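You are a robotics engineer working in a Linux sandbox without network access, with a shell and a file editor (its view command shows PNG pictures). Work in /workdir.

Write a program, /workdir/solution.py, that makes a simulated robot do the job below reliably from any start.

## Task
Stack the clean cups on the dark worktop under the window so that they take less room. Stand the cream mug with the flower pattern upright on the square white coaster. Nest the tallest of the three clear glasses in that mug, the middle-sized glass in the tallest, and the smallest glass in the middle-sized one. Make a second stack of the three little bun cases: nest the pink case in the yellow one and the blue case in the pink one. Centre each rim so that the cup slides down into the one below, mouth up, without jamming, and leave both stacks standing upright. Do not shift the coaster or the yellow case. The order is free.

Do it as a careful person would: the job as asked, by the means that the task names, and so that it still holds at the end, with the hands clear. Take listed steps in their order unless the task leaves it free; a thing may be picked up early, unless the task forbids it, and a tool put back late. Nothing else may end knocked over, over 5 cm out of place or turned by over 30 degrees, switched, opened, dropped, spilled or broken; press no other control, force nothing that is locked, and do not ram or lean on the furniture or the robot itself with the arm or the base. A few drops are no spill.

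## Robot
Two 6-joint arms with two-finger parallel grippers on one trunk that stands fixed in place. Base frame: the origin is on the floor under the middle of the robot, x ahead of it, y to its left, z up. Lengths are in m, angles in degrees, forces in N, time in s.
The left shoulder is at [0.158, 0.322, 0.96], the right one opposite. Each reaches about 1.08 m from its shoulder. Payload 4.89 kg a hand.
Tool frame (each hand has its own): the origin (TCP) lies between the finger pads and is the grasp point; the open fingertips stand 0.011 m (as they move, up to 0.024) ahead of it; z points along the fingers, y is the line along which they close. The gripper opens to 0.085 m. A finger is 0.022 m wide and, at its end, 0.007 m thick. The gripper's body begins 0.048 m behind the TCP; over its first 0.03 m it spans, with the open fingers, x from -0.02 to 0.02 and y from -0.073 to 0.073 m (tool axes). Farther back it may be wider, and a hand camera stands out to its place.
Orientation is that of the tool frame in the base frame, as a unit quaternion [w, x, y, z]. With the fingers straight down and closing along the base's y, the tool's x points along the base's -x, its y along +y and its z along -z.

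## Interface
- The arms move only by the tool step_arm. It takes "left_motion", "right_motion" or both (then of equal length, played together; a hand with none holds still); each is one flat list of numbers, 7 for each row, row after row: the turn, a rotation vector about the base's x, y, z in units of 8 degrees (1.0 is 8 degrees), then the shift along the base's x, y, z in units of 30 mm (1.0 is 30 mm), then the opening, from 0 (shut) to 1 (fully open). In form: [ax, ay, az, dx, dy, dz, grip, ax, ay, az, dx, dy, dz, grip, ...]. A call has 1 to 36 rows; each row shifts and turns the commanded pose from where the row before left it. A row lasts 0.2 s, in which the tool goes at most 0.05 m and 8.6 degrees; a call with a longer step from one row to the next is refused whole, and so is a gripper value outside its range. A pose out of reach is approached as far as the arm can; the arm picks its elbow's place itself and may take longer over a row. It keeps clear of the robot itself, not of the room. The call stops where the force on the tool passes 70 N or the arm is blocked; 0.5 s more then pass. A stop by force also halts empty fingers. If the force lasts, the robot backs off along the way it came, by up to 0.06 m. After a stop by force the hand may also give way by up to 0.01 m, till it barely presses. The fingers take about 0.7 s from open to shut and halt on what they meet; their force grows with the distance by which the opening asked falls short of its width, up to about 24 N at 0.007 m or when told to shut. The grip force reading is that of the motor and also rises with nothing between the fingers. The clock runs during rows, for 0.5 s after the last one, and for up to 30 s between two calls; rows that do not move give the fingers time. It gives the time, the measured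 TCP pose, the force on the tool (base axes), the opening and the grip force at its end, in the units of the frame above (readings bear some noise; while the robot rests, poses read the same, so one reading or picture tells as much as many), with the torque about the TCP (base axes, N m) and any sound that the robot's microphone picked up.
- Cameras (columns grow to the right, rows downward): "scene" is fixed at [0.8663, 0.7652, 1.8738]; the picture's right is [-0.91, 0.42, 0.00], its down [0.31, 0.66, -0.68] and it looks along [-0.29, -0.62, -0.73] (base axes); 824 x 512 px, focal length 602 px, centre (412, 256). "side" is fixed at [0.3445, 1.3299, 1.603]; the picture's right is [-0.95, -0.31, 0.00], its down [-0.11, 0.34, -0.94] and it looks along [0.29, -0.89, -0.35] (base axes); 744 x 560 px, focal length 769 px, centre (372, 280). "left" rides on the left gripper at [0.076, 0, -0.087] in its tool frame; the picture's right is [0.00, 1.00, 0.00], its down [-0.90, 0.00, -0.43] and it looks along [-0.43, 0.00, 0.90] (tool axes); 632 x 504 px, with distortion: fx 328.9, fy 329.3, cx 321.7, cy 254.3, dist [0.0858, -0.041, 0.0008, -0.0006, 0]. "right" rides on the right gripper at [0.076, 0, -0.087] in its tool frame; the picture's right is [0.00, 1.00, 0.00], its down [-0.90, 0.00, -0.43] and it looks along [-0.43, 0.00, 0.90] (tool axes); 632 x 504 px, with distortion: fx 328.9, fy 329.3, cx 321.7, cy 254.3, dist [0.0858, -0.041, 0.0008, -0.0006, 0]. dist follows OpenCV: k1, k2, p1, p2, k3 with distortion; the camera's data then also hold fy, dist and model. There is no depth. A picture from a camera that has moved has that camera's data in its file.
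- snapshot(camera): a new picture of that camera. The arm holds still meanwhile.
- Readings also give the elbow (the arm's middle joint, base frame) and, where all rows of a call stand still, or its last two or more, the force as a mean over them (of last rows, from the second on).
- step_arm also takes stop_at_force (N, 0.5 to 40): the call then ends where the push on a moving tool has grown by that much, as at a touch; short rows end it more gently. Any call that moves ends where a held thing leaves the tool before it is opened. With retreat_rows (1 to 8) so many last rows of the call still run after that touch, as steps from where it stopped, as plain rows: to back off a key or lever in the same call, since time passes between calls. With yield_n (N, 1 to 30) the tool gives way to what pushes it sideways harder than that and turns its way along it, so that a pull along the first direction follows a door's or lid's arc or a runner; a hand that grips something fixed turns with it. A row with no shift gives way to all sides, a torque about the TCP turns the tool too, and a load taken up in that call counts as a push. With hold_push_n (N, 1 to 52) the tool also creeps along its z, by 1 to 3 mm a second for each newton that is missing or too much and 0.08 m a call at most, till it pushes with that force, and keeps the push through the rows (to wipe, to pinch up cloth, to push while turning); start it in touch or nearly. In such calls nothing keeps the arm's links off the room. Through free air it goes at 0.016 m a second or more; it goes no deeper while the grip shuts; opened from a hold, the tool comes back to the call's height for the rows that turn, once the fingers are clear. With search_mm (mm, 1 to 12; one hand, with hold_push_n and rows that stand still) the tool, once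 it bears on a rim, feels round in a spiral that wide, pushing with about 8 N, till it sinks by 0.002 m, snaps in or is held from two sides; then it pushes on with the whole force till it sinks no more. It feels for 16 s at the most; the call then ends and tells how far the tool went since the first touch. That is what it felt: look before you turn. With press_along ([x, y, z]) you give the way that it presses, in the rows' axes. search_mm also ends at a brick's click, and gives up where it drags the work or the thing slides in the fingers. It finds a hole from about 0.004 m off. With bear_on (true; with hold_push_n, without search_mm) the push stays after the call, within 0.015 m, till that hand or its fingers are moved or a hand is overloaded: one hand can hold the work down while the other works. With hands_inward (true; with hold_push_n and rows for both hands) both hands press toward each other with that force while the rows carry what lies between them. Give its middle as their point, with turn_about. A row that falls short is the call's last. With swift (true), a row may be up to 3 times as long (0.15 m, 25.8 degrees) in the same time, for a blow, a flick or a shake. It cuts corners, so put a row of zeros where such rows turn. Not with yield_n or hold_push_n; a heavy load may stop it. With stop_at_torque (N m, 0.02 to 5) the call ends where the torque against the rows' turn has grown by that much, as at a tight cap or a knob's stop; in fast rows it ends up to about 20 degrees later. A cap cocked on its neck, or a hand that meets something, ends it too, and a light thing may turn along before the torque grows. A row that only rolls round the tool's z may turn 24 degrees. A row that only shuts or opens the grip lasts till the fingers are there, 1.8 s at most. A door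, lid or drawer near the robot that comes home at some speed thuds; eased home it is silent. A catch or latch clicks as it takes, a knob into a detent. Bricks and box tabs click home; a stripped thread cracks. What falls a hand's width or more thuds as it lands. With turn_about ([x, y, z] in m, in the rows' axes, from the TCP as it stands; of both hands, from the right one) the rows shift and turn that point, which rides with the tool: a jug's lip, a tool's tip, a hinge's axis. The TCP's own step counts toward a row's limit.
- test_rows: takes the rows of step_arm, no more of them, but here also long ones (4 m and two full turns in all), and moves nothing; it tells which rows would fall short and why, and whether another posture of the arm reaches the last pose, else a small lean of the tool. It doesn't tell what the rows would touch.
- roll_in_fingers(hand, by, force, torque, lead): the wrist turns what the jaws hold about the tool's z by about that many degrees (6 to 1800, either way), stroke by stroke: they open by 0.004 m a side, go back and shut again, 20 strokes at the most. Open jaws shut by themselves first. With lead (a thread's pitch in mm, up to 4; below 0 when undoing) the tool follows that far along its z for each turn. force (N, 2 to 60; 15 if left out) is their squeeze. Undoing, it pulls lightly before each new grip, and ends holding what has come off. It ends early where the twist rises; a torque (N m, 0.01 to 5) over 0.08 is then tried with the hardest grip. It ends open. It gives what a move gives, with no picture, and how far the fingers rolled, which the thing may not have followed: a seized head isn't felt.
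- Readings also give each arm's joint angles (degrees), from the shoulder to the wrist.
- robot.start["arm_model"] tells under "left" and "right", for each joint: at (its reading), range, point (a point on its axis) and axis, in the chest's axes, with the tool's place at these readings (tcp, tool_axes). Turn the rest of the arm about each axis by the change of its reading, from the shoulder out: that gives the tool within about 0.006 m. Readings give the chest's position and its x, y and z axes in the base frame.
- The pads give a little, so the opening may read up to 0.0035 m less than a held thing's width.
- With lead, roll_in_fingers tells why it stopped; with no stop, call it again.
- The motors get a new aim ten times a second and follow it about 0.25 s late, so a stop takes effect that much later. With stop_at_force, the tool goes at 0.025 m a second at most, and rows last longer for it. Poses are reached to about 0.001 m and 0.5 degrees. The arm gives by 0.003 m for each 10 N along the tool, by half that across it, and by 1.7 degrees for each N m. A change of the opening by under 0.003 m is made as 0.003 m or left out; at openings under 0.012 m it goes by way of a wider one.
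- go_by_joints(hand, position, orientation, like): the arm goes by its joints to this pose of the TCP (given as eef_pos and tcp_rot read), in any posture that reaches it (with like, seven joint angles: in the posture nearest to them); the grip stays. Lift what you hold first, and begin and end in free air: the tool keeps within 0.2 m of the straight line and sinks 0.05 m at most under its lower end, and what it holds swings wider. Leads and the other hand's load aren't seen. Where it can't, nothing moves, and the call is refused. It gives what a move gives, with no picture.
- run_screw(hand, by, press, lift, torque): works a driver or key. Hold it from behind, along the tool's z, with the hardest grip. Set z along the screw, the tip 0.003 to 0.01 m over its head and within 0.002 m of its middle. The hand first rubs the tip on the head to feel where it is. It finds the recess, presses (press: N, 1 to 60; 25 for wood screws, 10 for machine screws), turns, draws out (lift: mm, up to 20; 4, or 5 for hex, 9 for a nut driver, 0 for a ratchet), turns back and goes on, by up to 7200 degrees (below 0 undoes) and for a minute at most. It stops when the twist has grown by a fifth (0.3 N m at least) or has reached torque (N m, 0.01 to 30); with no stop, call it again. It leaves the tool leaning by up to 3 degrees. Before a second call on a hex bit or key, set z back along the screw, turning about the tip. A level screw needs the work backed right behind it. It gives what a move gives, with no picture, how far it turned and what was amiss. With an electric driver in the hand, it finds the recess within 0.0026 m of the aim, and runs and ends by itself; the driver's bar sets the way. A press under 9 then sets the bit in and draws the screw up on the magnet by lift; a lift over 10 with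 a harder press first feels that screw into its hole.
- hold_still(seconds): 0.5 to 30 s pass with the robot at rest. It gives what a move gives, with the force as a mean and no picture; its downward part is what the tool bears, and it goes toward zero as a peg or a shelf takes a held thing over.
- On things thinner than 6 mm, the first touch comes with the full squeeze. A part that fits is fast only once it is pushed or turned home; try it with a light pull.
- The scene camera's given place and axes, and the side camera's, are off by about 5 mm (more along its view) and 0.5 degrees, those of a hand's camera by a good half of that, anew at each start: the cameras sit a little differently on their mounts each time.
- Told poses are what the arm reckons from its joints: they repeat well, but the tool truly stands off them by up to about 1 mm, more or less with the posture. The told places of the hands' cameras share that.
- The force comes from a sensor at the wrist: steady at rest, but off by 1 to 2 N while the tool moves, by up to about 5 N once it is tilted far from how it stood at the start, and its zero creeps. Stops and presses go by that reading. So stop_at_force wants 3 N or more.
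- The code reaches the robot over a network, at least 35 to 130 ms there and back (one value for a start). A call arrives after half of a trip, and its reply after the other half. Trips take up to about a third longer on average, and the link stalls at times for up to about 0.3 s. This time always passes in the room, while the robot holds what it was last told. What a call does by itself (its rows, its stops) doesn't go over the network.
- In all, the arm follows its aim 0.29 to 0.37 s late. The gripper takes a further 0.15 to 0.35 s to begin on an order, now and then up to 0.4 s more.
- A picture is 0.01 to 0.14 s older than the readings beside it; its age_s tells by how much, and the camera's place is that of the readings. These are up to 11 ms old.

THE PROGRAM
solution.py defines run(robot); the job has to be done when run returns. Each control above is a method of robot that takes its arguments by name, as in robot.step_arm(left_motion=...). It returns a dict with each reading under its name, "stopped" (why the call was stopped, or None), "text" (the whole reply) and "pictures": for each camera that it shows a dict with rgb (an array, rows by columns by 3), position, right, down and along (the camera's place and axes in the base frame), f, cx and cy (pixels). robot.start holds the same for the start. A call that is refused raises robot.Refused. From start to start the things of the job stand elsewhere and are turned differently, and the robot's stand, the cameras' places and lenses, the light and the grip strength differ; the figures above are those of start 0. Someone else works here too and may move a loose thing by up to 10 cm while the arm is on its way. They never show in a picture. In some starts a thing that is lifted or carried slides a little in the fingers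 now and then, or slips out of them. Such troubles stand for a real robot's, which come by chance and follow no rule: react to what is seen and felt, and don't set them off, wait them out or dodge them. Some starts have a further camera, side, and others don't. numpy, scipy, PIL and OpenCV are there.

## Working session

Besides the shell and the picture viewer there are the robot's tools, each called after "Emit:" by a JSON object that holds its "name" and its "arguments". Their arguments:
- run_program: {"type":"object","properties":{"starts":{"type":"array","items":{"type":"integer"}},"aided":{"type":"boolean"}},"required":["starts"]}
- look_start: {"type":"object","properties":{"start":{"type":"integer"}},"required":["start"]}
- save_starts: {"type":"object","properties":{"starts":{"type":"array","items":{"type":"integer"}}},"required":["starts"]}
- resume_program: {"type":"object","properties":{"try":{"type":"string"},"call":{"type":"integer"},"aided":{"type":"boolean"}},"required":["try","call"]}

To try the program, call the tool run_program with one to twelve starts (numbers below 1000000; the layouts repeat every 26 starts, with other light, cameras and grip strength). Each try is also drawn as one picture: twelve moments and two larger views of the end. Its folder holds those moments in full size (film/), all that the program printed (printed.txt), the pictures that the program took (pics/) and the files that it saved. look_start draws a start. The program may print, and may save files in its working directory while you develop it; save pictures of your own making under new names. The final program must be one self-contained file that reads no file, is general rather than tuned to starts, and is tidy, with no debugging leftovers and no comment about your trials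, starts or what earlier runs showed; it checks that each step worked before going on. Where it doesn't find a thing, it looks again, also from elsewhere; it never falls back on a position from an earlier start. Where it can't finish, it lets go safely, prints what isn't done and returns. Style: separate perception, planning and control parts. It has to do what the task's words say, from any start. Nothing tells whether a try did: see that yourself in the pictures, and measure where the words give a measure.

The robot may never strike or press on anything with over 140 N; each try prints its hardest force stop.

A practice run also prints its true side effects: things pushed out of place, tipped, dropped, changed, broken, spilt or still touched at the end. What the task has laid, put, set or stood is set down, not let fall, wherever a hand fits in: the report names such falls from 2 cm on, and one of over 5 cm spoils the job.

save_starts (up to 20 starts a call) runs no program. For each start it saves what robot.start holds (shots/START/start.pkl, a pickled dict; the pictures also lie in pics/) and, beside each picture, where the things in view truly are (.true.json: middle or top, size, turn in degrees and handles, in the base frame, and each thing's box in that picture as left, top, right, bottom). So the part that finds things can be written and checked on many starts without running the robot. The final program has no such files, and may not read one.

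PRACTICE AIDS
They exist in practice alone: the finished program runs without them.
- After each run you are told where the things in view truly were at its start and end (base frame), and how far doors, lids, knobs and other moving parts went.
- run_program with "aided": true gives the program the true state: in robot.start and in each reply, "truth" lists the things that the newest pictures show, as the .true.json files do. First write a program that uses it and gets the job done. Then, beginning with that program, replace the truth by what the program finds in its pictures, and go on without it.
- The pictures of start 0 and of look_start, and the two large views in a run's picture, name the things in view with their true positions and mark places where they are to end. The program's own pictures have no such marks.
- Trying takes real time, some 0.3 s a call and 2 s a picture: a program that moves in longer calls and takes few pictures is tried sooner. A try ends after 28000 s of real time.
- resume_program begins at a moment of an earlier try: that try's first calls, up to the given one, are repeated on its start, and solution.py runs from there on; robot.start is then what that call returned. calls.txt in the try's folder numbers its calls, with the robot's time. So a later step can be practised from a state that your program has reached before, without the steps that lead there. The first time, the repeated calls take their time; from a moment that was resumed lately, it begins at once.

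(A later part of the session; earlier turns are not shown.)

```bash
cd /workdir && cat src/40_plan.py src/50_control.py
```

```text
# ======================================================================
# Planning: reach, clearance and the choice of grips and paths
# ======================================================================

FULL_OPENING = 0.085
PAD_HALF_WIDTH = 0.011
CASE_SQUEEZE = 0.052     # holds a bun case with little more than a newton
HOVER = 0.045            # how far over a grip or a release the hand looks down
LEAST_CLEARANCE = 0.004
GOOD_CLEARANCE = 0.020
FIXED = ("coaster", "yellow case")
TILTS = (45, 38, 52, 30, 58)
SWINGS = np.arange(-56.0, 57.0, 4.0)  # headings tried, from the line to the shoulder
BOWS = (0.0, 0.04, -0.04, 0.08, -0.08, 0.13, -0.13)  # how far a carry may bend aside


def tool_axes(heading, tilt):
    """The tool leaning forward from straight down, jaws level, camera on top."""
    ahead, tilt = bearing(np.asarray(heading, float)), np.radians(tilt)
    x = np.cos(tilt) * ahead + np.sin(tilt) * UP
    z = np.sin(tilt) * ahead - np.cos(tilt) * UP
    return np.stack([x, np.cross(z, x), z], -1)


def fingertip(opening):
    """How far the fingertips stand ahead of the TCP; they swing out as they shut."""
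    link, spread = 0.05715, 0.0376
    swing = spread - (FULL_OPENING - opening) / 2
    return 0.011 + np.sqrt(link ** 2 - swing ** 2) - np.sqrt(link ** 2 - spread ** 2)


def lowest_corner(opening):
    """The point midway between the pads' lowest corners, in tool axes."""
    return np.array([-PAD_HALF_WIDTH, 0.0, fingertip(opening)])


def hand_balls(opening):
    """Balls (x, y, z, radius) in tool axes that enclose the hand."""
    tip, side = fingertip(opening), opening / 2
    balls = []
    for sign in (-1, 1):
        for x in (-1, 1):
            balls += [(0.008 * x, sign * (side + 0.0035), tip - back, 0.0045)
                      for back in (0.003, 0.013, 0.023, 0.033)]
            balls += [(0.008 * x, sign * (side + 0.014), tip - 0.042, 0.010)]
            balls += [(0.008 * x, sign * y, z, 0.014)
                      for y in (0.010, 0.035, 0.060) for z in (-0.060, -0.085)]
        balls += [(-0.050, 0.010 * sign, z, 0.016) for z in (-0.096, -0.120)]
    balls += [(0.0, 0.0, z, 0.046) for z in (-0.115, -0.150, -0.185)]
    balls += [(0.082, 0.0, -0.100, 0.026)]
    return np.array(balls)


def cup_balls(cup, mouths, yaws):
    """Balls that enclose the foot of a carried cup, and a mug's handle."""
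    shape, size = cup.shape, 0.005
    spokes = bearing(np.arange(0.0, 360.0, 22.5)) * (shape.width / 2 - size)
    points = mouths[..., None, :] + spokes + (size - shape.height) * UP
    balls = [np.concatenate([points, np.full(points.shape[:-1] + (1,), size)], -1)]
    if shape.kind == "mug":
        for spoke in HANDLE_SPOKES:
            for z in np.linspace(HANDLE_SPAN[0] + HANDLE_RADIUS, HANDLE_SPAN[1] - HANDLE_RADIUS, 3):
                point = mouths + spoke * bearing(yaws) + (z - shape.height) * UP
                size = np.full(point.shape[:-1] + (1,), HANDLE_RADIUS)
                balls.append(np.concatenate([point, size], -1)[..., None, :])
    return np.concatenate(balls, -2)


class Kinematics:
    """One arm with its elbow up; all methods take arrays of poses."""

    UPPER_ARM, FOREARM, SIDE_STEP, WRIST, TOOL = 0.425, 0.392, 0.134, 0.100, 0.242
    LEAST_BEND = 14.0

    def __init__(self, start, hand):
        model = start["arm_model"][hand]
        self.hand = hand
        self.side = 1.0 if hand == "right" else -1.0
        self.base = np.array(start["chest position"]) + model["point"][0]
        self.limits = np.array(model["range"]) + [1.0, -1.0]
        self.limits[2] = 0.0
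        self.limits[3, 0] = self.LEAST_BEND

    def heading_to(self, xy):
        return np.degrees(np.arctan2(xy[1] - self.base[1], xy[0] - self.base[0]))

    def lookout(self, x, outward, z, tilt, inward):
        """A tool pose so far out on the arm's own side, and turned so far toward the other."""
        return np.array([x, -self.side * outward, z]), tool_axes(self.side * inward, tilt)

    def inverse(self, position, axes):
        """Joint angles for tool poses, and whether these lie within the limits."""
        y, z = axes[..., 1], axes[..., 2]
        wrist = position - self.TOOL * z - self.base
        span = np.maximum(np.hypot(wrist[..., 0], wrist[..., 1]), self.SIDE_STEP)
        pan = np.arctan2(wrist[..., 1], wrist[..., 0]) - self.side * np.arcsin(self.SIDE_STEP / span)
        ahead = bearing(np.degrees(pan))
        left = np.cross(UP, ahead)
        link = unit(np.cross(z, left))
        knuckle = wrist - self.WRIST * link
        out, up = (knuckle * ahead).sum(-1), knuckle[..., 2]
        a, b = self.UPPER_ARM, self.FOREARM
        bend = np.arccos(np.clip((out ** 2 + up ** 2 - a * a - b * b) / (2 * a * b), -1, 1))
        lean = np.arctan2(out, up) - np.arctan2(b * np.sin(bend), a + b * np.cos(bend))
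        pitch = np.arctan2(link[..., 2], (link * ahead).sum(-1))
        splay = np.arccos(self.side * (z * left).sum(-1))
        level = np.cross(link, z)
        roll = np.arctan2((np.cross(level, y) * z).sum(-1), (level * y).sum(-1))
        joints = np.degrees(np.stack([self.side * pan, lean, 0 * pan, bend, lean + bend + pitch,
                                      splay, self.side * roll], -1))
        return joints, np.all((joints >= self.limits[:, 0]) & (joints <= self.limits[:, 1]), -1)

    def forward(self, joints):
        """Tool position and axes, and balls that enclose the forearm and the wrist."""
        pan, lean, _, bend, pitch, splay, roll = np.radians(np.moveaxis(joints, -1, 0))[..., None]
        ahead = bearing(np.degrees(self.side * pan[..., 0]))
        left = np.cross(UP, ahead)
        inward = self.side * left
        elbow = self.base + self.UPPER_ARM * (np.sin(lean) * ahead + np.cos(lean) * UP)
        knuckle = elbow + self.FOREARM * (np.sin(lean + bend) * ahead + np.cos(lean + bend) * UP)
        link = np.cos(pitch - lean - bend) * ahead + np.sin(pitch - lean - bend) * UP
        z = np.sin(splay) * np.cross(left, link) + np.cos(splay) * inward
        level = np.cross(link, z)
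        y = np.cos(roll) * level + self.side * np.sin(roll) * np.cross(z, level)
        bend_point = knuckle + self.SIDE_STEP * inward
        wrist = bend_point + self.WRIST * link
        points = [knuckle + step * inward for step in (-0.015, 0.030, 0.080)]
        points += [knuckle + share * (elbow - knuckle) for share in (0.12, 0.25, 0.5)]
        points += [bend_point + step * link for step in (-0.020, 0.040)]
        points += [wrist + step * z for step in (-0.020, 0.020)]
        points = np.stack(points, -2)
        balls = np.concatenate([points, np.full(points.shape[:-1] + (1,), 0.048)], -1)
        return wrist + self.TOOL * z, np.stack([np.cross(y, z), y, z], -1), balls

    def clearance(self, joints, opening, obstacles):
        position, axes, arm = self.forward(joints)
        local = hand_balls(opening)
        points = position[..., None, :] + local[:, :3] @ np.swapaxes(axes, -1, -2)
        radii = np.broadcast_to(local[:, 3:], points.shape[:-1] + (1,))
        return obstacles.clearance(np.concatenate([np.concatenate([points, radii], -1), arm], -2))

    def assess(self, position, axes, opening, obstacles):
        """Joint angles and clearance of tool poses; -1 where they are out of reach."""
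        axes = np.broadcast_to(axes, position.shape + (3,))
        joints, reached = self.inverse(position, axes)
        return joints, np.where(reached, self.clearance(joints, opening, obstacles), -1.0)


@dataclass
class Grip:
    """How a hand holds a cup: across the rim, between the pads' lowest corners."""
    shape: Shape
    tilt: float
    depth: float

    def __post_init__(self):
        slope = np.tan(np.radians(self.tilt))
        ahead = self.depth * (1 / slope - slope) / 4
        self.mouth = lowest_corner(self.closed) + [ahead, 0, self.depth] @ tool_axes(0, self.tilt)

    @property
    def closed(self):
        """The opening while the cup is held; a bun case gives a little."""
        return CASE_SQUEEZE if self.shape.kind == "case" else self.shape.width

    @property
    def squeeze(self):
        """The opening to ask for."""
        return self.closed - (0.0 if self.shape.kind == "case" else 0.008)

    @property
    def wide(self):
        return min(self.shape.width + 0.014, FULL_OPENING)

    @property
    def sag(self):
        """The extra height that lets the cup clear things even if it slides in the fingers."""
        return max(self.depth - 0.010, 0.0)

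    def entry(self, support):
        """The height of the rim while the cup's foot passes just over the support."""
        return (WORKTOP if support is None else support.level + self.sag) + self.shape.height + 0.013

    def pose(self, mouth, heading):
        """The tool pose that has the middle of the cup's rim at the given point."""
        axes = tool_axes(heading, self.tilt)
        return mouth - axes @ self.mouth, axes

    def lowest(self, support):
        """The height of the rim once the cup is seated or the fingers meet the rim below."""
        seated = self.shape.seated_level(support)
        return seated if support is None else max(seated, support.level + self.depth)


@dataclass
class Transfer:
    """Take the cup and set it in or on the support, or else down at a free spot."""
    cup: Thing
    support: Thing
    spot: np.ndarray
    arm: Kinematics
    grip: Grip
    pick_heading: float
    place_heading: float
    cost: float

    @property
    def goal(self):
        return self.spot if self.support is None else self.support.xy


def crowding(clearance):
    """The cost of little clearance."""
    cost = 8.0 * (np.maximum(GOOD_CLEARANCE - clearance, 0) / GOOD_CLEARANCE) ** 2
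    return np.where(clearance < LEAST_CLEARANCE, np.inf, cost)


class Planner:
    def __init__(self, world, arms):
        self.world = world
        self.arms = arms

    def stances(self, arm, grip, xy, heights, obstacles):
        """For each heading over a place: its cost, and which way the wrist is rolled."""
        headings = arm.heading_to(xy) + SWINGS
        mouths = np.array([at_height(xy, z) for z in heights])[:, None]
        joints, clearance = arm.assess(*grip.pose(mouths, headings), grip.wide, obstacles)
        stretch = np.maximum(40.0 - joints[..., 3].min(0), 0) / 18.0
        roll = np.sign(joints[..., 6])
        cost = crowding(clearance.min(0)) + stretch ** 2 + (SWINGS / 35.0) ** 2 + 0.7 * (roll[0] < 0)
        cost += ((grip.tilt - 44) / 14) ** 2
        steady = np.all((roll == roll[0]) & (np.abs(joints[..., 6]) < arm.limits[6, 1] - 4), 0)
        return headings, np.where(steady, cost, np.inf), roll[0]

    def transfer(self, cup, support=None, spot=None):
        """The best way for either arm to move the cup, or None."""
        goal = spot if support is None else support.xy
        at_pick = self.world.obstacles(open_to=cup.stack)
        at_place = self.world.obstacles(without=cup.stack, open_to=[support])
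        options = []
        for arm in self.arms:
            for tilt in TILTS:
                for rank, depth in enumerate(cup.shape.depths):
                    grip = Grip(cup.shape, tilt, depth)
                    rim, lowest = cup.mouth[2], grip.lowest(support)
                    picks, pick_cost, pick_roll = self.stances(
                        arm, grip, cup.xy, (rim, rim + HOVER), at_pick)
                    if not np.isfinite(pick_cost).any():
                        continue
                    places, place_cost, place_roll = self.stances(
                        arm, grip, goal, (lowest, lowest + HOVER, grip.entry(support)), at_place)
                    cost = pick_cost[:, None] + place_cost + 1.5 * rank
                    cost[pick_roll[:, None] != place_roll] = np.inf
                    yaws = cup.yaw + places - picks[:, None]
                    cost += self.handle_cost(cup, at_height(goal, lowest), yaws, at_place)
                    for index in np.argsort(cost, axis=None)[:3]:
                        i, j = np.unravel_index(index, cost.shape)
                        if np.isfinite(cost[i, j]):
                            options.append(Transfer(cup, support, spot, arm, grip,
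                                                    picks[i], places[j], cost[i, j]))
        options.sort(key=lambda option: option.cost)
        return next((o for o in options[:10] if self.carry(o, cup.mouth, o.pick_heading)), None)

    def viewpoint(self, cup, support, spot=None):
        """A plan that only brings the empty hand over where the cup may be, or None."""
        goal = spot if support is None else support.xy
        obstacles = self.world.obstacles(without=cup.stack, open_to=[support])
        options = []
        for arm in self.arms:
            for tilt in TILTS:
                grip = Grip(cup.shape, tilt, cup.shape.depths[0])
                headings, cost, _ = self.stances(arm, grip, goal, [grip.lowest(support) + HOVER], obstacles)
                heading = headings[np.argmin(cost)]
                if np.isfinite(cost.min()):
                    options.append(Transfer(cup, support, spot, arm, grip, heading, heading, cost.min()))
        return min(options, key=lambda option: option.cost, default=None)

    def detour(self, cup, support):
        """A move of either cup to a free spot, after which the one can go into the other."""
        low, high = np.array(FREE_WORKTOP) + self.world.bowl
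        spots = np.mgrid[low[0] + 0.07:high[0]:0.04, low[1] + 0.07:high[1] - 0.06:0.04].reshape(2, -1).T
        for moved in (cup, support):
            if moved.root.name in FIXED or moved.support is not None:
                continue
            home, room = moved.xy, self.world.room_for(moved, spots)
            way = sum(np.linalg.norm(spots - thing.xy, axis=1) for thing in (cup, support))
            order = np.argsort(way + np.abs(spots[:, 1]) + 0.5 * spots[:, 0])
            for spot in spots[order[room[order] > 0.040]][:12]:
                first = self.transfer(moved, spot=spot)
                moved.put(spot)
                second = first and self.transfer(cup, support)
                moved.put(home)
                if second:
                    return first
        return None

    @staticmethod
    def handle_cost(cup, mouth, yaws, obstacles):
        if cup.shape.kind != "mug":
            return 0.0
        balls = cup_balls(cup, np.broadcast_to(mouth, yaws.shape + (3,)), yaws)
        return crowding(obstacles.clearance(balls[..., -6:, :]) + 0.004)

    def carry(self, plan, start, heading):
        """Waypoints (rim's middle, heading) to just over the goal, or None."""
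        paths = [self.skim(plan, start, heading, bow) for bow in BOWS]
        return min(filter(None, paths), key=lambda path: self.exposure(plan.cup, path), default=None)

    def exposure(self, cup, path):
        """How long the cup travels high up, over other things or near the worktop's edge."""
        mouths = np.array([mouth for mouth, _ in path])
        drop = mouths[:, 2] - cup.shape.height - WORKTOP
        drop += 0.06 * (self.world.room_for(cup, mouths[:, :2]) < 0)
        drop += 0.12 * ~self.world.on_worktop(mouths[:, :2], 0.04)
        return drop[1:] @ np.linalg.norm(np.diff(mouths[:, :2], axis=0), axis=1)

    def skim(self, plan, start, heading, bow):
        """Waypoints along a track that bends aside so far, no higher than need be; or None."""
        cup, grip, way = plan.cup, plan.grip, plan.goal - start[:2]
        obstacles = self.world.obstacles(without=cup.stack)
        shares = np.linspace(0, 1, int(np.hypot(gap(start, plan.goal), 3 * bow) / 0.015) + 2)
        aside = bearing(np.degrees(np.arctan2(way[0], -way[1])))[:2]
        track = start[:2] + np.outer(shares, way) + np.outer(bow * np.sin(np.pi * shares), aside)
        headings = heading + shares * (plan.place_heading - heading)
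        heights = grip.entry(plan.support) + 0.012 * np.arange(-9, 11)
        heights = heights[heights >= WORKTOP + cup.shape.height + 0.012]
        mouths = np.zeros((len(heights), len(track), 3))
        mouths[..., :2], mouths[..., 2] = track, heights[:, None]
        _, for_arm = plan.arm.assess(*grip.pose(mouths, headings), grip.closed, obstacles)
        yaws = np.broadcast_to(cup.yaw + headings - plan.pick_heading, mouths.shape[:-1])
        obstacles.posts[:, 3] += grip.sag
        for_cup = obstacles.clearance(cup_balls(cup, mouths, yaws))
        for margin in (0.012, LEAST_CLEARANCE):
            free = (np.minimum(for_arm, for_cup) >= margin) & (heights[:, None] >= start[2] - 0.006)
            level, path = 0, []
            for step in range(len(track) - 1):
                levels = level + np.flatnonzero(free[level:, step] & free[level:, step + 1])
                if not levels.size:
                    break
                level = levels[0]
                path += [(mouths[level, k], headings[k]) for k in (step, step + 1)]
            else:
                return path
        return None

    def last_stop(self, plan, path):
        """How many waypoints lead to the last low one where the cup could well be set down."""
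        cup, grip = plan.cup, plan.grip
        mouths, headings = (np.array(column) for column in zip(*path))
        standing = mouths * [1, 1, 0] + (WORKTOP + cup.shape.height) * UP
        obstacles = self.world.obstacles(without=cup.stack)
        _, clearance = plan.arm.assess(*grip.pose(standing, headings), grip.wide, obstacles)
        easy = ((mouths[:, 2] <= mouths[0, 2]) & (clearance > 0.008)
                & (self.world.room_for(cup, mouths[:, :2]) > 0.025)
                & self.world.on_worktop(mouths[:, :2], 0.035)
                & (np.linalg.norm(mouths[:, :2] - cup.xy, axis=1) > 0.03))
        return int(np.flatnonzero(easy)[-1]) + 1 if easy.any() else 0

    def twist(self, plan, grip, mouth, angle):
        """The turn by this angle, either way, for which the hand has more room."""
        angles = np.array([angle, -angle])
        obstacles = self.world.obstacles(without=plan.cup.root.stack)
        joints, clearance = plan.arm.assess(*grip.pose(mouth, plan.place_heading + angles), grip.wide, obstacles)
        rolled = np.sign(joints[:, 6]) != np.sign(plan.arm.inverse(*grip.pose(mouth, plan.place_heading))[0][6])
        return angles[np.argmax(np.minimum(clearance, GOOD_CLEARANCE) + 1e-5 * joints[:, 3] - rolled)]

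    def travel(self, arm, joints, opening, position, axes):
        """Joint angles, closely spaced, that take the empty hand to a pose, or None."""
        obstacles = self.world.obstacles()
        goal, reached = arm.inverse(position, axes)
        if not reached:
            return None
        routes = [[joints, goal]]
        for height, back in ((1.09, 0.0), (1.13, 0.08), (1.16, 0.2)):
            leave, arrive = (self.raised(arm, q, height, back) for q in (joints, goal))
            routes.append([joints, leave, arrive, goal])
        best, most = None, LEAST_CLEARANCE
        for route in routes:
            path = joint_path(arm, route)
            clearance = arm.clearance(path, opening, obstacles)
            if clearance.min() >= min(0.035, clearance[0] - 0.001, clearance[-1] - 0.001):
                return path
            if clearance[1:].min() > most:
                best, most = path, clearance[1:].min()
        return best

    @staticmethod
    def raised(arm, joints, height, back):
        """The same pose lifted clear of the cups, drawn in as far as the reach demands."""
        position, axes, _ = arm.forward(joints)
        inward = -bearing(arm.heading_to(position))
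        points = at_height(position, max(position[2], height)) + np.arange(back, 0.3, 0.02)[:, None] * inward
        found, _ = arm.inverse(points, np.broadcast_to(axes, (len(points), 3, 3)))
        lifted = found[np.argmax(found[:, 3] > 25.0)]
        lifted[6] = joints[6]
        return lifted


def joint_path(arm, route):
    """Joint angles along a route, so close together that each step fits in a row."""
    path = [route[0]]
    for start, end in zip(route, route[1:]):
        position, axes, _ = arm.forward(np.linspace(start, end, 13))
        shift = np.linalg.norm(np.diff(position, axis=0), axis=1).max()
        turn = np.degrees(Rotation.from_matrix(axes[1:] @ np.swapaxes(axes[:-1], 1, 2)).magnitude()).max()
        steps = int(np.ceil(12 * max(shift / 0.030, turn / 7.5) - 0.05))
        path += list(np.linspace(start, end, steps + 1)[1:])
    return np.array(path if len(path) > 1 else [route[0], route[-1]])


# ======================================================================
# Control: moving one arm
# ======================================================================

class Setback(Exception):
    """A step did not go as planned; the job looks again and plans anew."""


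class Slide(Setback):
    """The cup has shifted in the fingers; it is set down and taken anew."""


class Arm:
    ROW_SHIFT, ROW_TURN, MOST_ROWS = 0.030, 8.0, 36

    def __init__(self, robot, hand):
        self.robot = robot
        self.hand = hand
        self.kinematics = Kinematics(robot.start, hand)
        self.opening = FULL_OPENING
        self.mount_error = None
        self.read(robot.start)

    def read(self, reply):
        w, x, y, z = reply[f"{self.hand}_tcp_rot"]
        self.axes = Rotation.from_quat([x, y, z, w]).as_matrix()
        self.position = np.array(reply[f"{self.hand}_eef_pos"], float)
        self.joints = np.array(reply[f"{self.hand}_joint angles"], float)
        self.force = np.array(reply[f"{self.hand}_contact_force"], float)
        self.width = reply[f"{self.hand}_gripper_width"]

    @property
    def heading(self):
        return np.degrees(np.arctan2(self.axes[0, 1], -self.axes[1, 1]))

    def play(self, positions, axes, rest=1, touch=None):
        """Go through poses, a row each; with touch, tell whether that force ended it."""
        positions = np.concatenate([[self.position], positions])
        axes = np.concatenate([[self.axes], axes])
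        turns = Rotation.from_matrix(axes[1:] @ np.swapaxes(axes[:-1], 1, 2)).as_rotvec(degrees=True)
        steps = np.hstack([turns / self.ROW_TURN, np.diff(positions, axis=0) / self.ROW_SHIFT])
        steps = np.vstack([steps, np.zeros((rest, 6))])
        rows = np.hstack([steps, np.full((len(steps), 1), min(self.opening / FULL_OPENING, 1.0))])
        options = {} if touch is None else {"stop_at_force": touch}
        for first in range(0, len(rows), self.MOST_ROWS):
            motion = {f"{self.hand}_motion": rows[first:first + self.MOST_ROWS].ravel().tolist()}
            try:
                reply = self.robot.step_arm(**motion, **options)
            except self.robot.Refused as refusal:
                raise Setback(f"a move of the {self.hand} arm was refused ({refusal})") from refusal
            self.read(reply)
            if reply["stopped"]:
                if touch is not None and "force" in reply["stopped"]:
                    return True
                raise Setback(reply["stopped"].split(";")[0])
        return False

    def follow(self, joints):
        positions, axes, _ = self.kinematics.forward(joints[1:])
        self.play(positions, axes)

    def glide(self, poses, pace=0.020, **options):
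        """Go straight from pose to pose at so many metres a row, easing in and out."""
        positions = np.array([self.position] + [pose[0] for pose in poses])
        turns = Rotation.from_matrix([self.axes] + [pose[1] for pose in poses])
        lengths = np.maximum(np.linalg.norm(np.diff(positions, axis=0), axis=1) / pace,
                             np.degrees((turns[1:] * turns[:-1].inv()).magnitude()) / 4.0)
        times = np.concatenate([[0.0], np.cumsum(lengths + 1e-6)])
        speeds = np.ones(int(times[-1]) + 2)
        speeds[[0, -1]] = 0.5
        ticks = np.minimum(np.cumsum(speeds) / speeds.sum() * times[-1], times[-1])
        points = np.stack([np.interp(ticks, times, column) for column in positions.T], -1)
        return self.play(points, Slerp(times, turns)(ticks).as_matrix(), **options)

    def shift(self, step, **options):
        return self.glide([(self.position + step, self.axes)], **options)

    def set_opening(self, opening):
        self.opening = opening
        self.play([self.position], [self.axes], rest=3)

    def look(self):
        picture = self.robot.snapshot(camera=self.hand)["pictures"][self.hand]
        error = np.zeros(3) if self.mount_error is None else self.mount_error
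        return View(self.hand, picture, self.position, self.axes, self.width, error)

    def calibrate(self, views):
        """Learn from the first pictures where the camera sits, and correct them."""
        if self.mount_error is None:
            self.mount_error = find_mount_error(views)
            for view in views:
                view.correct(self.mount_error)
```

```bash
cd /workdir && cat src/60_job.py; cat dev/hooks.py dev/lib.py dev/t8.py dev/t7.py dev/build.sh dev/tr.py dev/logv.py
```

```text
# ======================================================================
# The job
# ======================================================================

STEPS = (  # cup, what it goes in or on, and the cup that has to go into it first
    ("small glass", "middle glass", None),
    ("middle glass", "tall glass", "small glass"),
    ("tall glass", "mug", "middle glass"),
    ("pink case", "yellow case", None),
    ("blue case", "pink case", "pink case"),
    ("mug", "coaster", "tall glass"),
)
LOOKOUTS = (  # two sets of x, distance to the hand's own side, z, tilt, inward heading
    ((0.65, 0.28, 1.19, 26, 10), (0.83, 0.20, 1.16, 44, 15), (0.75, 0.03, 1.19, 30, 29)),
    ((0.73, 0.29, 1.16, 34, -10), (0.86, 0.13, 1.15, 42, 1), (0.68, 0.06, 1.20, 24, 8)),
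)
PARKED = (0.52, 0.34, 1.20, 30, 12)
MOST_SETBACKS = 24
FIRST_LIFT = 0.012
SLIGHT_SLIDE, LARGE_SLIDE = 0.003, 0.008
JAM_HEIGHT = 0.009                 # the small glass can catch so high in the middle one
JAM_TWISTS = (13, 9, 13, 9, 13)    # turns that let it slide on


class Hold:
    """A cup in the fingers: where it sits in them, and where it could be set down."""

    def __init__(self, plan, arm):
        self.plan, self.arm = plan, arm
        self.cup, self.grip = plan.cup, plan.grip
        self.imprint = None
        self.first_mouth = None
        self.trail = [(plan.cup.mouth + FIRST_LIFT * UP, plan.pick_heading)]
        self.stops = [0]  # the waypoints of the trail that lie over a free spot

    @property
    def mouth(self):
        return self.arm.position + self.arm.axes @ self.grip.mouth

    @property
    def closed(self):
        """Whether the fingers stand as far apart as the cup would keep them."""
        return self.arm.width > self.grip.closed - 0.004

    @property
    def slide(self):
        return float(np.linalg.norm(self.grip.mouth - self.first_mouth))

    def register(self, view):
        """Note how the cup looks and sits, while it still stands on the worktop."""
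        self.imprint = imprint(view, self.cup)
        self.first_mouth = self.grip.mouth = (self.cup.mouth - self.arm.position) @ self.arm.axes

    def find(self, view):
        """Tell whether the cup is still in the fingers, and note just where."""
        seen = None
        if self.closed and self.imprint is not None:
            mouth = self.arm.position + self.arm.axes @ self.first_mouth
            seen = track(view, self.cup, mouth, self.imprint, self.arm.heading - self.plan.pick_heading)
        if seen is not None:
            self.grip.mouth = (seen.mouth - self.arm.position) @ self.arm.axes
        return seen is not None and (self.grip.mouth - self.first_mouth) @ self.arm.axes[2] > -self.grip.depth

    def follow(self, path):
        self.trail += path
        self.arm.glide([self.grip.pose(*waypoint) for waypoint in path])

    def lower(self, mouth, heading):
        """Sink until a touch; tell how far above the expected height that came."""
        near = at_height(mouth, min(mouth[2] + 0.006, self.mouth[2]))
        beyond = mouth - (0.004 if self.cup.shape.kind == "case" else 0.009) * UP
        if not self.arm.glide([self.grip.pose(near, heading)], touch=4.5, rest=0):
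            self.arm.glide([self.grip.pose(beyond, heading)], touch=3.0, pace=0.002)
        return self.mouth[2] - mouth[2]

    def put_down(self):
        """Go back to the last spot that is still free, and stand the cup on it."""
        for stop in self.stops[::-1]:
            spot, heading = self.trail[stop]
            if gap(self.mouth, spot) > 0.015:
                here = np.argmin([gap(self.mouth, mouth) + 0.01 * abs(self.mouth[2] - mouth[2])
                                  for mouth, _ in self.trail])
                self.arm.glide([self.grip.pose(*waypoint) for waypoint in self.trail[stop:max(here, stop) + 1][::-1]])
            if self.lower(at_height(self.mouth, WORKTOP + self.cup.shape.height), heading) < 0.012:
                break
        self.cup.put(self.mouth)

    def release(self):
        self.arm.set_opening(self.grip.wide)
        if self.cup.shape.kind == "mug":
            self.cup.yaw += self.arm.heading - self.plan.pick_heading
        self.arm.shift(HOVER * UP)


class Job:
    def __init__(self, robot):
        self.arms = {hand: Arm(robot, hand) for hand in ("left", "right")}
        self.world = World()
        self.planner = Planner(self.world, [arm.kinematics for arm in self.arms.values()])
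        self.arm = None       # the one that is out over the worktop
        self.doubted = set()  # things that have been taken for moved once
        self.bound = {}       # for the cups that have been lifted, what they were to go into
        self.setbacks = 0     # since the last step that worked

    @property
    def open_steps(self):
        return [step for step in STEPS if self.world[step[0]].support is not self.world[step[1]]]

    def work(self):
        unsure = True
        for _ in range(len(STEPS) + MOST_SETBACKS):
            try:
                if unsure:
                    self.take_stock()
                unsure = False
                plan = self.next_transfer()
                if plan is None:
                    return
                self.transfer(plan)
                self.setbacks = 0
            except Setback as setback:
                print(f"Trying again: {setback}.")
                self.setbacks += 1
                unsure = not isinstance(setback, Slide)

    def take_stock(self):
        """Find all things anew, and go close to those in doubt."""
        for thing in self.survey(thorough=self.setbacks > 1):
            if thing.name != "coaster" and not (self.has_dropped_in(thing) or self.is_there(thing)):
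                thing.put(None)

    def next_transfer(self):
        """The first step that can be done as things stand, else a move that prepares one."""
        waiting = {step[0] for step in self.open_steps}
        ready = [(self.world[cup], self.world[support]) for cup, support, before in self.open_steps
                 if before not in waiting or self.world[before].xy is None]
        ready = [(cup, support) for cup, support in ready if cup.xy is not None and support.xy is not None]
        perched = [(cup, support) for cup, support in ready if self.world.is_perched(cup)]
        for way, steps in ((self.planner.detour, perched), (self.planner.transfer, ready),
                           (self.planner.detour, ready)):
            for cup, support in steps:
                plan = way(cup, support)
                if plan:
                    return plan
        return None

    def finish(self):
        try:
            self.use(None)
        except Setback as setback:
            print(f"The hand is not back at its resting place: {setback}.")
        for cup, support, _ in self.open_steps:
            print(f"Not done: the {cup} is not {'on' if support == 'coaster' else 'in'} the {support}.")

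    # -- getting about and looking

    def use(self, hand):
        """Work with this hand from now on, and send the other one home."""
        if self.arm is not None and self.arm.hand != hand:
            self.go(*self.arm.kinematics.lookout(*PARKED))
        self.arm = self.arms.get(hand)

    def go(self, position, axes):
        arm = self.arm
        path = self.planner.travel(arm.kinematics, arm.joints, arm.opening, position, axes)
        if path is None:
            raise Setback(f"there is no free way for the {arm.hand} arm")
        arm.opening = FULL_OPENING
        arm.follow(path)

    def rise(self):
        self.arm.shift(HOVER * UP)

    def survey(self, thorough):
        """Search the worktop, in doubt once more from elsewhere; gives the things still in doubt."""
        world, views, sightings = self.world, [], {}
        for lookouts in LOOKOUTS:
            views += self.look_around(lookouts)
            if world.bowl is None:
                world.bowl = find_bowl(views)
            if world.bowl is not None:
                sightings = search(views, world)
            unsure = [thing for thing in world.standing
                      if thing not in sightings or sightings[thing].score < SURE_MATCH]
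            if not unsure and not thorough:
                break
        coaster, mug = world["coaster"], sightings.get(world["mug"])
        hidden = mug and coaster.xy is not None and gap(mug.xy, coaster.xy) < 0.075
        for thing in world.standing:
            seen = sightings.get(thing)
            if not (thing is coaster and hidden):
                thing.put(seen and seen.xy)
                thing.face.yaw = seen.yaw if seen else 0.0
        return unsure

    def look_around(self, lookouts):
        views = []
        for hand in sorted(self.arms, key=lambda hand: self.arms[hand] is not self.arm):
            self.use(hand)
            own = []
            for lookout in lookouts:
                self.go(*self.arm.kinematics.lookout(*lookout))
                own.append(self.arm.look())
            self.arm.calibrate(own)
            views += own
        return views

    def is_there(self, thing):
        """Check from straight above the place that a survey hinted at."""
        plan = thing.xy is not None and self.planner.viewpoint(thing.face, thing.face.support, thing.xy)
        if not plan:
            return False
        self.look_down_on(plan)
        seen = locate(self.arm.look(), thing.face, thing.face.mouth, 0.025)
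        if seen is not None:
            thing.put(seen.xy)
        return seen is not None

    def has_dropped_in(self, cup):
        """Look for a lost cup in what it was carried to."""
        support = self.bound.get(cup)
        plan = support is not None and support.xy is not None and self.planner.viewpoint(cup, support)
        if not plan:
            return False
        self.look_down_on(plan)
        return self.confirm(plan)

    def measure(self, thing, tolerance):
        """Take a thing's place from a close look, and see that the others are in theirs."""
        view = self.arm.look()
        seen = locate(view, thing.face, thing.face.mouth)
        if seen is None or gap(seen.xy, thing.xy) > tolerance:
            raise Setback(f"the {thing.name} is not where it was")
        thing.root.put(seen.xy)
        for other in self.world.standing:
            if other is not thing.root:
                self.watch(view, other, is_missing)

    def watch(self, view, thing, moved, held=()):
        """Raise a setback, the first time that the given test finds a thing moved."""
        if thing.xy is None or thing in self.doubted:
            return
        if moved(view, thing.face, self.world.obstacles(without=[*thing.stack, *held]).posts):
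            self.doubted.add(thing)
            raise Setback(f"the {thing.name} is not where it was")

    def look_down_on(self, plan):
        """Bring the empty hand over the place where the cup is to go."""
        mouth = at_height(plan.goal, plan.grip.lowest(plan.support) + HOVER)
        self.use(plan.arm.hand)
        self.go(*plan.grip.pose(mouth, plan.place_heading))

    # -- moving one cup

    def transfer(self, plan):
        self.use(plan.arm.hand)
        if plan.support is not None and not (plan.support.name == "coaster" and plan.cup.overlaps(plan.support)):
            self.look_down_on(plan)
            self.measure(plan.support, 0.012)
        self.reach_for(plan)
        hold = Hold(plan, self.arm)
        self.bound[plan.cup] = plan.support
        try:
            self.lift(hold)
            self.carry(hold)
            self.deliver(hold)
        except Setback:
            if hold.find(self.arm.look()) or hold.closed and plan.cup.shape.kind != "case":
                hold.put_down()
            raise
        finally:
            hold.release()
        if not self.confirm(plan):
            raise Setback(f"the {plan.cup.name} is not to be seen where it was put")

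    def reach_for(self, plan):
        """Bring the open fingers down on both sides of the cup's rim."""
        arm, cup, grip = self.arm, plan.cup, plan.grip
        self.go(*grip.pose(cup.mouth + HOVER * UP, plan.pick_heading))
        self.measure(cup, 0.012)
        arm.opening = grip.wide
        try:
            for height in (0.020, 0.0):
                if arm.glide([grip.pose(cup.mouth + height * UP, plan.pick_heading)], touch=5.0):
                    raise Setback(f"the fingers met something beside the {cup.name}")
                self.measure(cup, 0.004)
        except Setback:
            self.rise()
            raise

    def lift(self, hold):
        arm, cup = self.arm, hold.cup
        arm.set_opening(hold.grip.squeeze)
        if abs(arm.width - hold.grip.closed) > 0.004:
            raise Setback(f"the fingers did not close on the {cup.name}")
        view = arm.look()
        centred = locate(view, cup, cup.mouth, 0.004) if cup.shape.kind != "case" else None
        if centred is not None:
            cup.put(centred.xy)
        hold.register(view)
        arm.shift(FIRST_LIFT * UP, pace=0.008)
        self.check(hold, SLIGHT_SLIDE)

    def check(self, hold, tolerance):
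        """See that the cup sits well in the fingers, and that nothing else has moved."""
        cup, view = hold.cup, self.arm.look()
        if not hold.find(view):
            raise Setback(f"the {cup.name} is not in the fingers")
        view.cover(hold.mouth + 0.58 * cup.shape.width * bearing(np.arange(0.0, 360.0, 15.0)))
        for other in self.world.standing:
            if other is not cup:
                self.watch(view, other, is_missing, cup.stack)
        if hold.slide > (tolerance if self.setbacks < 4 else LARGE_SLIDE):
            raise Slide(f"the {cup.name} has slid in the fingers")
        return view

    def carry(self, hold):
        """Carry the cup low to the last free spot, look again, then lift it over the goal."""
        plan = hold.plan
        path = self.planner.carry(plan, hold.mouth, plan.pick_heading)
        if path is None:
            raise Setback(f"there is no free way for the {hold.cup.name}")
        stop = self.planner.last_stop(plan, path) if plan.support is not None else 0
        if stop:
            hold.follow(path[:stop])
            hold.stops.append(stop)
            self.check(hold, SLIGHT_SLIDE)
        hold.follow(path[stop:])
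        view = self.check(hold, LARGE_SLIDE)
        if plan.support is not None:
            self.watch(view, plan.support.root, is_astray, hold.cup.stack)

    def deliver(self, hold):
        """Lower the cup until it is seated or the fingers meet the rim below."""
        plan, grip = hold.plan, hold.grip
        if gap(hold.mouth, plan.goal) > 0.002:
            hold.follow([(at_height(plan.goal, hold.mouth[2]), plan.place_heading)])
        above = hold.lower(at_height(plan.goal, grip.lowest(plan.support)), plan.place_heading)
        if not -0.0075 < above < grip.depth:
            raise Setback(f"the {hold.cup.name} did not come to rest where it should")

    def confirm(self, plan):
        """Tell whether the cup is where it was to go; if so, see that it is seated and note it."""
        cup, support, view = plan.cup, plan.support, self.arm.look()
        if cup.name == "small glass" and support is not None:
            seen = locate(view, support, support.mouth, 0.010)
            if seen is None:
                return False
            support.root.put(seen.xy)
            if not is_lined(view, support):
                return False
            self.free_jam(plan)
        elif not is_seated(view, cup, support, plan.goal):
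            return False
        cup.put(plan.goal, support)
        return True

    def free_jam(self, plan):
        """Feel for a rim that stands proud; ease that glass up, turn it and let it slide again."""
        arm, cup, heading = self.arm, plan.cup, plan.place_heading
        grip = Grip(cup.shape, plan.grip.tilt, JAM_HEIGHT - 0.0025)
        caught = at_height(plan.goal, cup.shape.seated_level(plan.support) + JAM_HEIGHT)
        eased = caught + 0.006 * UP
        arm.opening = grip.wide
        try:
            for angle in JAM_TWISTS:
                arm.glide([grip.pose(caught, heading)])
                arm.set_opening(grip.squeeze)
                if arm.width < grip.closed - 0.004:
                    return
                arm.glide([grip.pose(eased, heading)], pace=0.004)
                arm.glide([grip.pose(eased, heading + self.planner.twist(plan, grip, eased, angle))])
                arm.set_opening(grip.wide)
            print(f"The {cup.name} may not have slid all the way down.")
        finally:
            arm.set_opening(grip.wide)
            self.rise()


def run(robot):
    job = Job(robot)
    job.work()
    job.finish()


# ---- development only
import pickle,time
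LOG=[]; TAG=['']; SEEN={}
class Tap:
    def __init__(s,r): s.r=r; s.start=r.start; s.Refused=r.Refused; s.t=0; s.n=0
    def __getattr__(s,k):
        def f(**a):
            rep=getattr(s.r,k)(**a); s.n+=1; s.t=rep.get('time',s.t); s.last=rep
            for l in rep['text'].split('\n'):
                if any(w in l for w in('sound','heard','thud','click')): print(f'  [{s.n}] {TAG[0]}',l[:80])
            for o in rep.get('truth',[]):
                if o['name'] in ('flowered mug','tumbler','juice glass','sherry glass','bun case') and o.get('tilt',0)>8 and o['tilt']//15 not in SEEN.setdefault(o['name'],set()):
                    SEEN[o['name']].add(o['tilt']//15); print(f'  [{s.n}] TILT',TAG[0],o['name'],o['centre'],o['tilt'])
            return rep
        return f
def wrap(cls,name):
    f=getattr(cls,name)
    def g(self,*a,**k):
        old=TAG[0]; TAG[0]=name+':'+(a[0].cup.name if a and a[0] is not None and hasattr(a[0],'cup') else '')
        try: return f(self,*a,**k)
        except Setback as e:
            if not hasattr(e,'told'): e.told=1; print(f'  [{JOB.arm.robot.n}/{len(LOG)-1}] {TAG[0]}',end=' ')
            raise
        finally: TAG[0]=old
    setattr(cls,name,g)
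for n in('survey','transfer','reach_for','lift','carry','deliver','free_jam','confirm','is_there','has_dropped_in'): wrap(Job,n)
_look=Arm.look
def look(s):
    v=_look(s); r=s.robot.last; p=dict(r['pictures'][s.hand]); p['rgb']=cv2.imencode('.jpg',p['rgb'],[1,97])[1]
    LOG.append(dict(tag=TAG[0],call=s.robot.n,t=s.robot.t,hand=s.hand,pic=p,pos=s.position,axes=s.axes,width=s.width,joints=s.joints,force=s.force,err=s.mount_error,truth=r.get('truth',[]),found=[],
        belief={n:(None if t.xy is None else t.xy.copy(),t.level,t.yaw) for n,t in JOB.world.things.items()},bowl=JOB.world.bowl))
    return v
Arm.look=look
_fit=fit
def fit(view,thing,mouth,*a):
    s=_fit(view,thing,mouth,*a); LOG[-1]['found'].append((thing.name,mouth,(),dict(vars(s),rise=s.mouth[2]-mouth[2]))); return s
_search=search
def search(v,w):
    r=_search(v,w); LOG[-1]['survey']={t.name:(s.xy,s.score,s.yaw) for t,s in r.items()}
    weak=[f'{t.name} {r[t].score:.2f}' if t in r else t.name+' none' for t in w.standing if t not in r or r[t].score<.3]
    if weak: print('  weak',len(v),weak)
    return r
_lower=Hold.lower
def lower(s,mouth,h):
    a=_lower(s,mouth,h); LOG[-1].setdefault('above',[]).append(a)
    if abs(a)>.0045: print(f'  [{s.arm.robot.n}] above',TAG[0],round(a*1000,1))
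    return a
Hold.lower=lower
_find=Hold.find
def find(s,v):
    r=_find(s,v)
    if r and s.slide>.003 and not TAG[0].startswith('transfer'): print(f'  slide {TAG[0]}',np.round(1e3*s.arm.axes@(s.grip.mouth-s.first_mouth)))
    return r
Hold.find=find
_so=Arm.set_opening
def so(s,o):
    _so(s,o)
    if TAG[0].startswith('free_jam') and o<.045 and s.width>.0457: print('  jam',s.width)
Arm.set_opening=so
def run(robot):
    global JOB
    JOB=Job(Tap(robot))
    try: JOB.work(); JOB.finish()
    finally: pickle.dump(LOG,open('log.pkl','wb'))
import sys,pickle,time; sys.path.insert(0,'/workdir/dev')
from logv import load,mont
for f in ['10_head','20_model','30_see','40_plan','50_control']:
    exec(compile(open(f'/workdir/src/{f}.py').read(),f'/workdir/src/{f}.py','exec'))
np.set_printoptions(precision=4,suppress=True,linewidth=200)
def view(e,err=np.zeros(3)): return View(e['hand'],e['pic'],e['pos'],e['axes'],e['width'],err)
TN={'mug':'flowered mug','coaster':'coaster','tall glass':'tumbler','middle glass':'juice glass','small glass':'sherry glass'}
def true(e,name):
    for o in e['truth']:
        if o['name']==TN.get(name) and 'centre' in o:
            xy=np.array(o['centre'][:2])
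            if name=='mug': xy=xy-.0192*bearing(o['yaw'])[:2]
            return at_height(xy,o['centre'][2]+SHAPES[name].height/2),o['yaw']
    return None,None
def plot(xs,curves,lo,hi,title='',w=800,h=220):
    im=np.full((h,w,3),255,np.uint8); X=lambda x:((x-xs[0])/(xs[-1]-xs[0])*(w-1)).astype(int)
    for x in np.arange(np.ceil(xs[0]),xs[-1]):
        u=int(X(np.array(x))); cv2.line(im,(u,0),(u,h),(225,)*3)
        if x%2==0: cv2.putText(im,str(int(x)),(u-8,h-4),0,.4,(0,0,0))
    rs=np.random.RandomState(1)
    for c in curves: cv2.polylines(im,[np.stack([X(xs),((hi-c)/(hi-lo)*h).astype(int)],-1).astype(np.int32)],False,tuple(int(v) for v in rs.randint(0,200,3)),1,cv2.LINE_AA)
    cv2.putText(im,title,(5,15),0,.5,(0,0,255)); return im
exec(open('dev/lib.py').read())
import glob,os
A={}
for d in sorted(glob.glob('runs/00[89]*')+glob.glob('runs/01*')):
    for e in pickle.load(open(d+'/log.pkl','rb')):
        if 'above' in e and e['tag'].startswith('carry'): A.setdefault(e['tag'],[]).append(1e3*e['above'][0])
for k,v in A.items(): print(k,np.round(np.sort(v),1))
L=load('009_start2'); e=L[13]; v=view(e,e['err']); W=World(); W.bowl=e['bowl']
for n,(xy,l,y) in e['belief'].items(): W[n].xy=xy; W[n].yaw=y
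cup=W['small glass']; m=e['found'][0][3]['mouth']; v.cover(m+.58*cup.shape.width*bearing(np.arange(0.,360,15)))
th=W['middle glass']; posts=W.obstacles(without=[th,cup]).posts
print(is_astray(v,th,posts))
# replay of the tracker and the watch tests on logs
exec(open('dev/lib.py').read())
import glob,os
cv2.setNumThreads(1)
def heading(a): return np.degrees(np.arctan2(a[0,1],-a[1,1]))
def tcase(e,xy,z):
    c=[o for o in e['truth'] if o['name']=='bun case' and 'centre' in o]
    o=min(c,key=lambda o:gap(o['centre'],xy)+abs(o['centre'][2]+.0155-z)); return np.array(o['centre'])+.0155*UP
def job(d):
    L=load(d); out=[]; reg=None
    for i,e in enumerate(L):
        tag,_,name=e['tag'].partition(':')
        if tag not in('lift','carry'): reg=None; continue
        th=Thing(name); v=view(e,e['err'])
        if tag=='lift' and L[i-1]['tag'].startswith('reach_for'):
            th.xy=e['belief'][name][0]; t=tcase(e,th.xy,th.level) if 'case' in name else true(e,name)[0]
            if t is None: reg=None; continue
            reg=(imprint(v,th),(th.mouth-e['pos'])@e['axes'],heading(e['axes']),(t-e['pos'])@e['axes']); continue
        if reg is None: continue
        m=e['pos']+e['axes']@reg[1]; turn=heading(e['axes'])-reg[2]
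        s=track(v,th,m,reg[0],turn); s0=fit(v,th,m,.0012,reg[0],[(turn,1.)])
        t=tcase(e,m,m[2]) if 'case' in name else true(e,name)[0]
        if t is None or s is None: continue
        out.append((d,i,tag,name,round(s.score,2),round(s0.score,2),1e3*(s.mouth-m),1e3*(t-e['pos']-e['axes']@reg[3])))
    return out
from multiprocessing import Pool
R=sum(Pool(2).map(job,[os.path.basename(d) for d in sorted(glob.glob('runs/00[89]*')+glob.glob('runs/01*'))]),[])
np.set_printoptions(precision=1)
for name in list(SHAPES):
    r=[x for x in R if x[3]==name and x[2]=='carry']
    if r: print(name,len(r),'score min/med %.2f %.2f'%(min(x[4] for x in r),np.median([x[4] for x in r])))
for x in R:
    if np.linalg.norm(x[6])>2 or np.linalg.norm(x[7])>2.6 or x[4]<.4: print(*x)
cd /workdir; cat src/*.py > solution.py; [ "$1" = dev ] && cat dev/hooks.py >> solution.py; python -c "import ast;ast.parse(open('solution.py').read())"; wc -l solution.py
# trace of a run: each look, what was found, against the truth
exec(open('dev/lib.py').read())
L=pickle.load(open(f'/workdir/runs/{sys.argv[1]}/log.pkl','rb'))
ids=eval(sys.argv[2]) if len(sys.argv)>2 else range(len(L))
def tcase(e,xy,z):
    c=[o for o in e['truth'] if o['name']=='bun case' and 'centre' in o]
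    if not c: return None
    o=min(c,key=lambda o:gap(o['centre'],xy)+abs(o['centre'][2]+.0155-z)); return np.array(o['centre'])+.0155*UP
for i in ids:
    e=L[i]; out=f"{i:3d} c{e['call']:3d} t{e['t']:4.0f} {e['hand'][0]} {e['tag']:24s} w{e['width']:.4f}"
    for n,m,a,s in e['found']:
        t=tcase(e,m,m[2]) if 'case' in n else true(e,n)[0]
        out+=f" | {n[:6]} @{m[0]:.3f},{m[1]:.3f},{m[2]:.3f} "
        out+=(f"d({1e3*(s['xy'][0]-m[0]):+.1f},{1e3*(s['xy'][1]-m[1]):+.1f}) s{s['score']:.2f} r{1e3*s['rise']:+.0f}" if s else 'NONE')
        if t is not None: out+=f" T({1e3*(t[0]-m[0]):+.1f},{1e3*(t[1]-m[1]):+.1f},{1e3*(t[2]-m[2]):+.0f})"
    if 'above' in e: out+=f" above {np.round(1e3*np.array(e['above']),1)}"
    print(out)
import sys,pickle,cv2,numpy as np
sys.path.insert(0,'/workdir/dev')
from mont import mont
def load(d):
    L=pickle.load(open(f'/workdir/runs/{d}/log.pkl','rb'))
    for e in L:
        if e['pic']['rgb'].ndim<3: e['pic']['rgb']=cv2.imdecode(e['pic']['rgb'],1)
    return L
if __name__=='__main__':
    L=load(sys.argv[1])
    if len(sys.argv)==2:
        print([(i,e['tag']) for i,e in enumerate(L)])
    else:
        ims=[]
        for i in eval(sys.argv[2]):
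            e=L[i]; im=e['pic']['rgb'][:,:,::-1].copy(); cv2.putText(im,f"{i} {e['tag']}",(8,24),0,.7,(0,0,255),2); ims.append(im)
        cv2.imwrite('dev/z.jpg',mont(ims,int(sys.argv[3]) if len(sys.argv)>3 else 3),[1,90])
```

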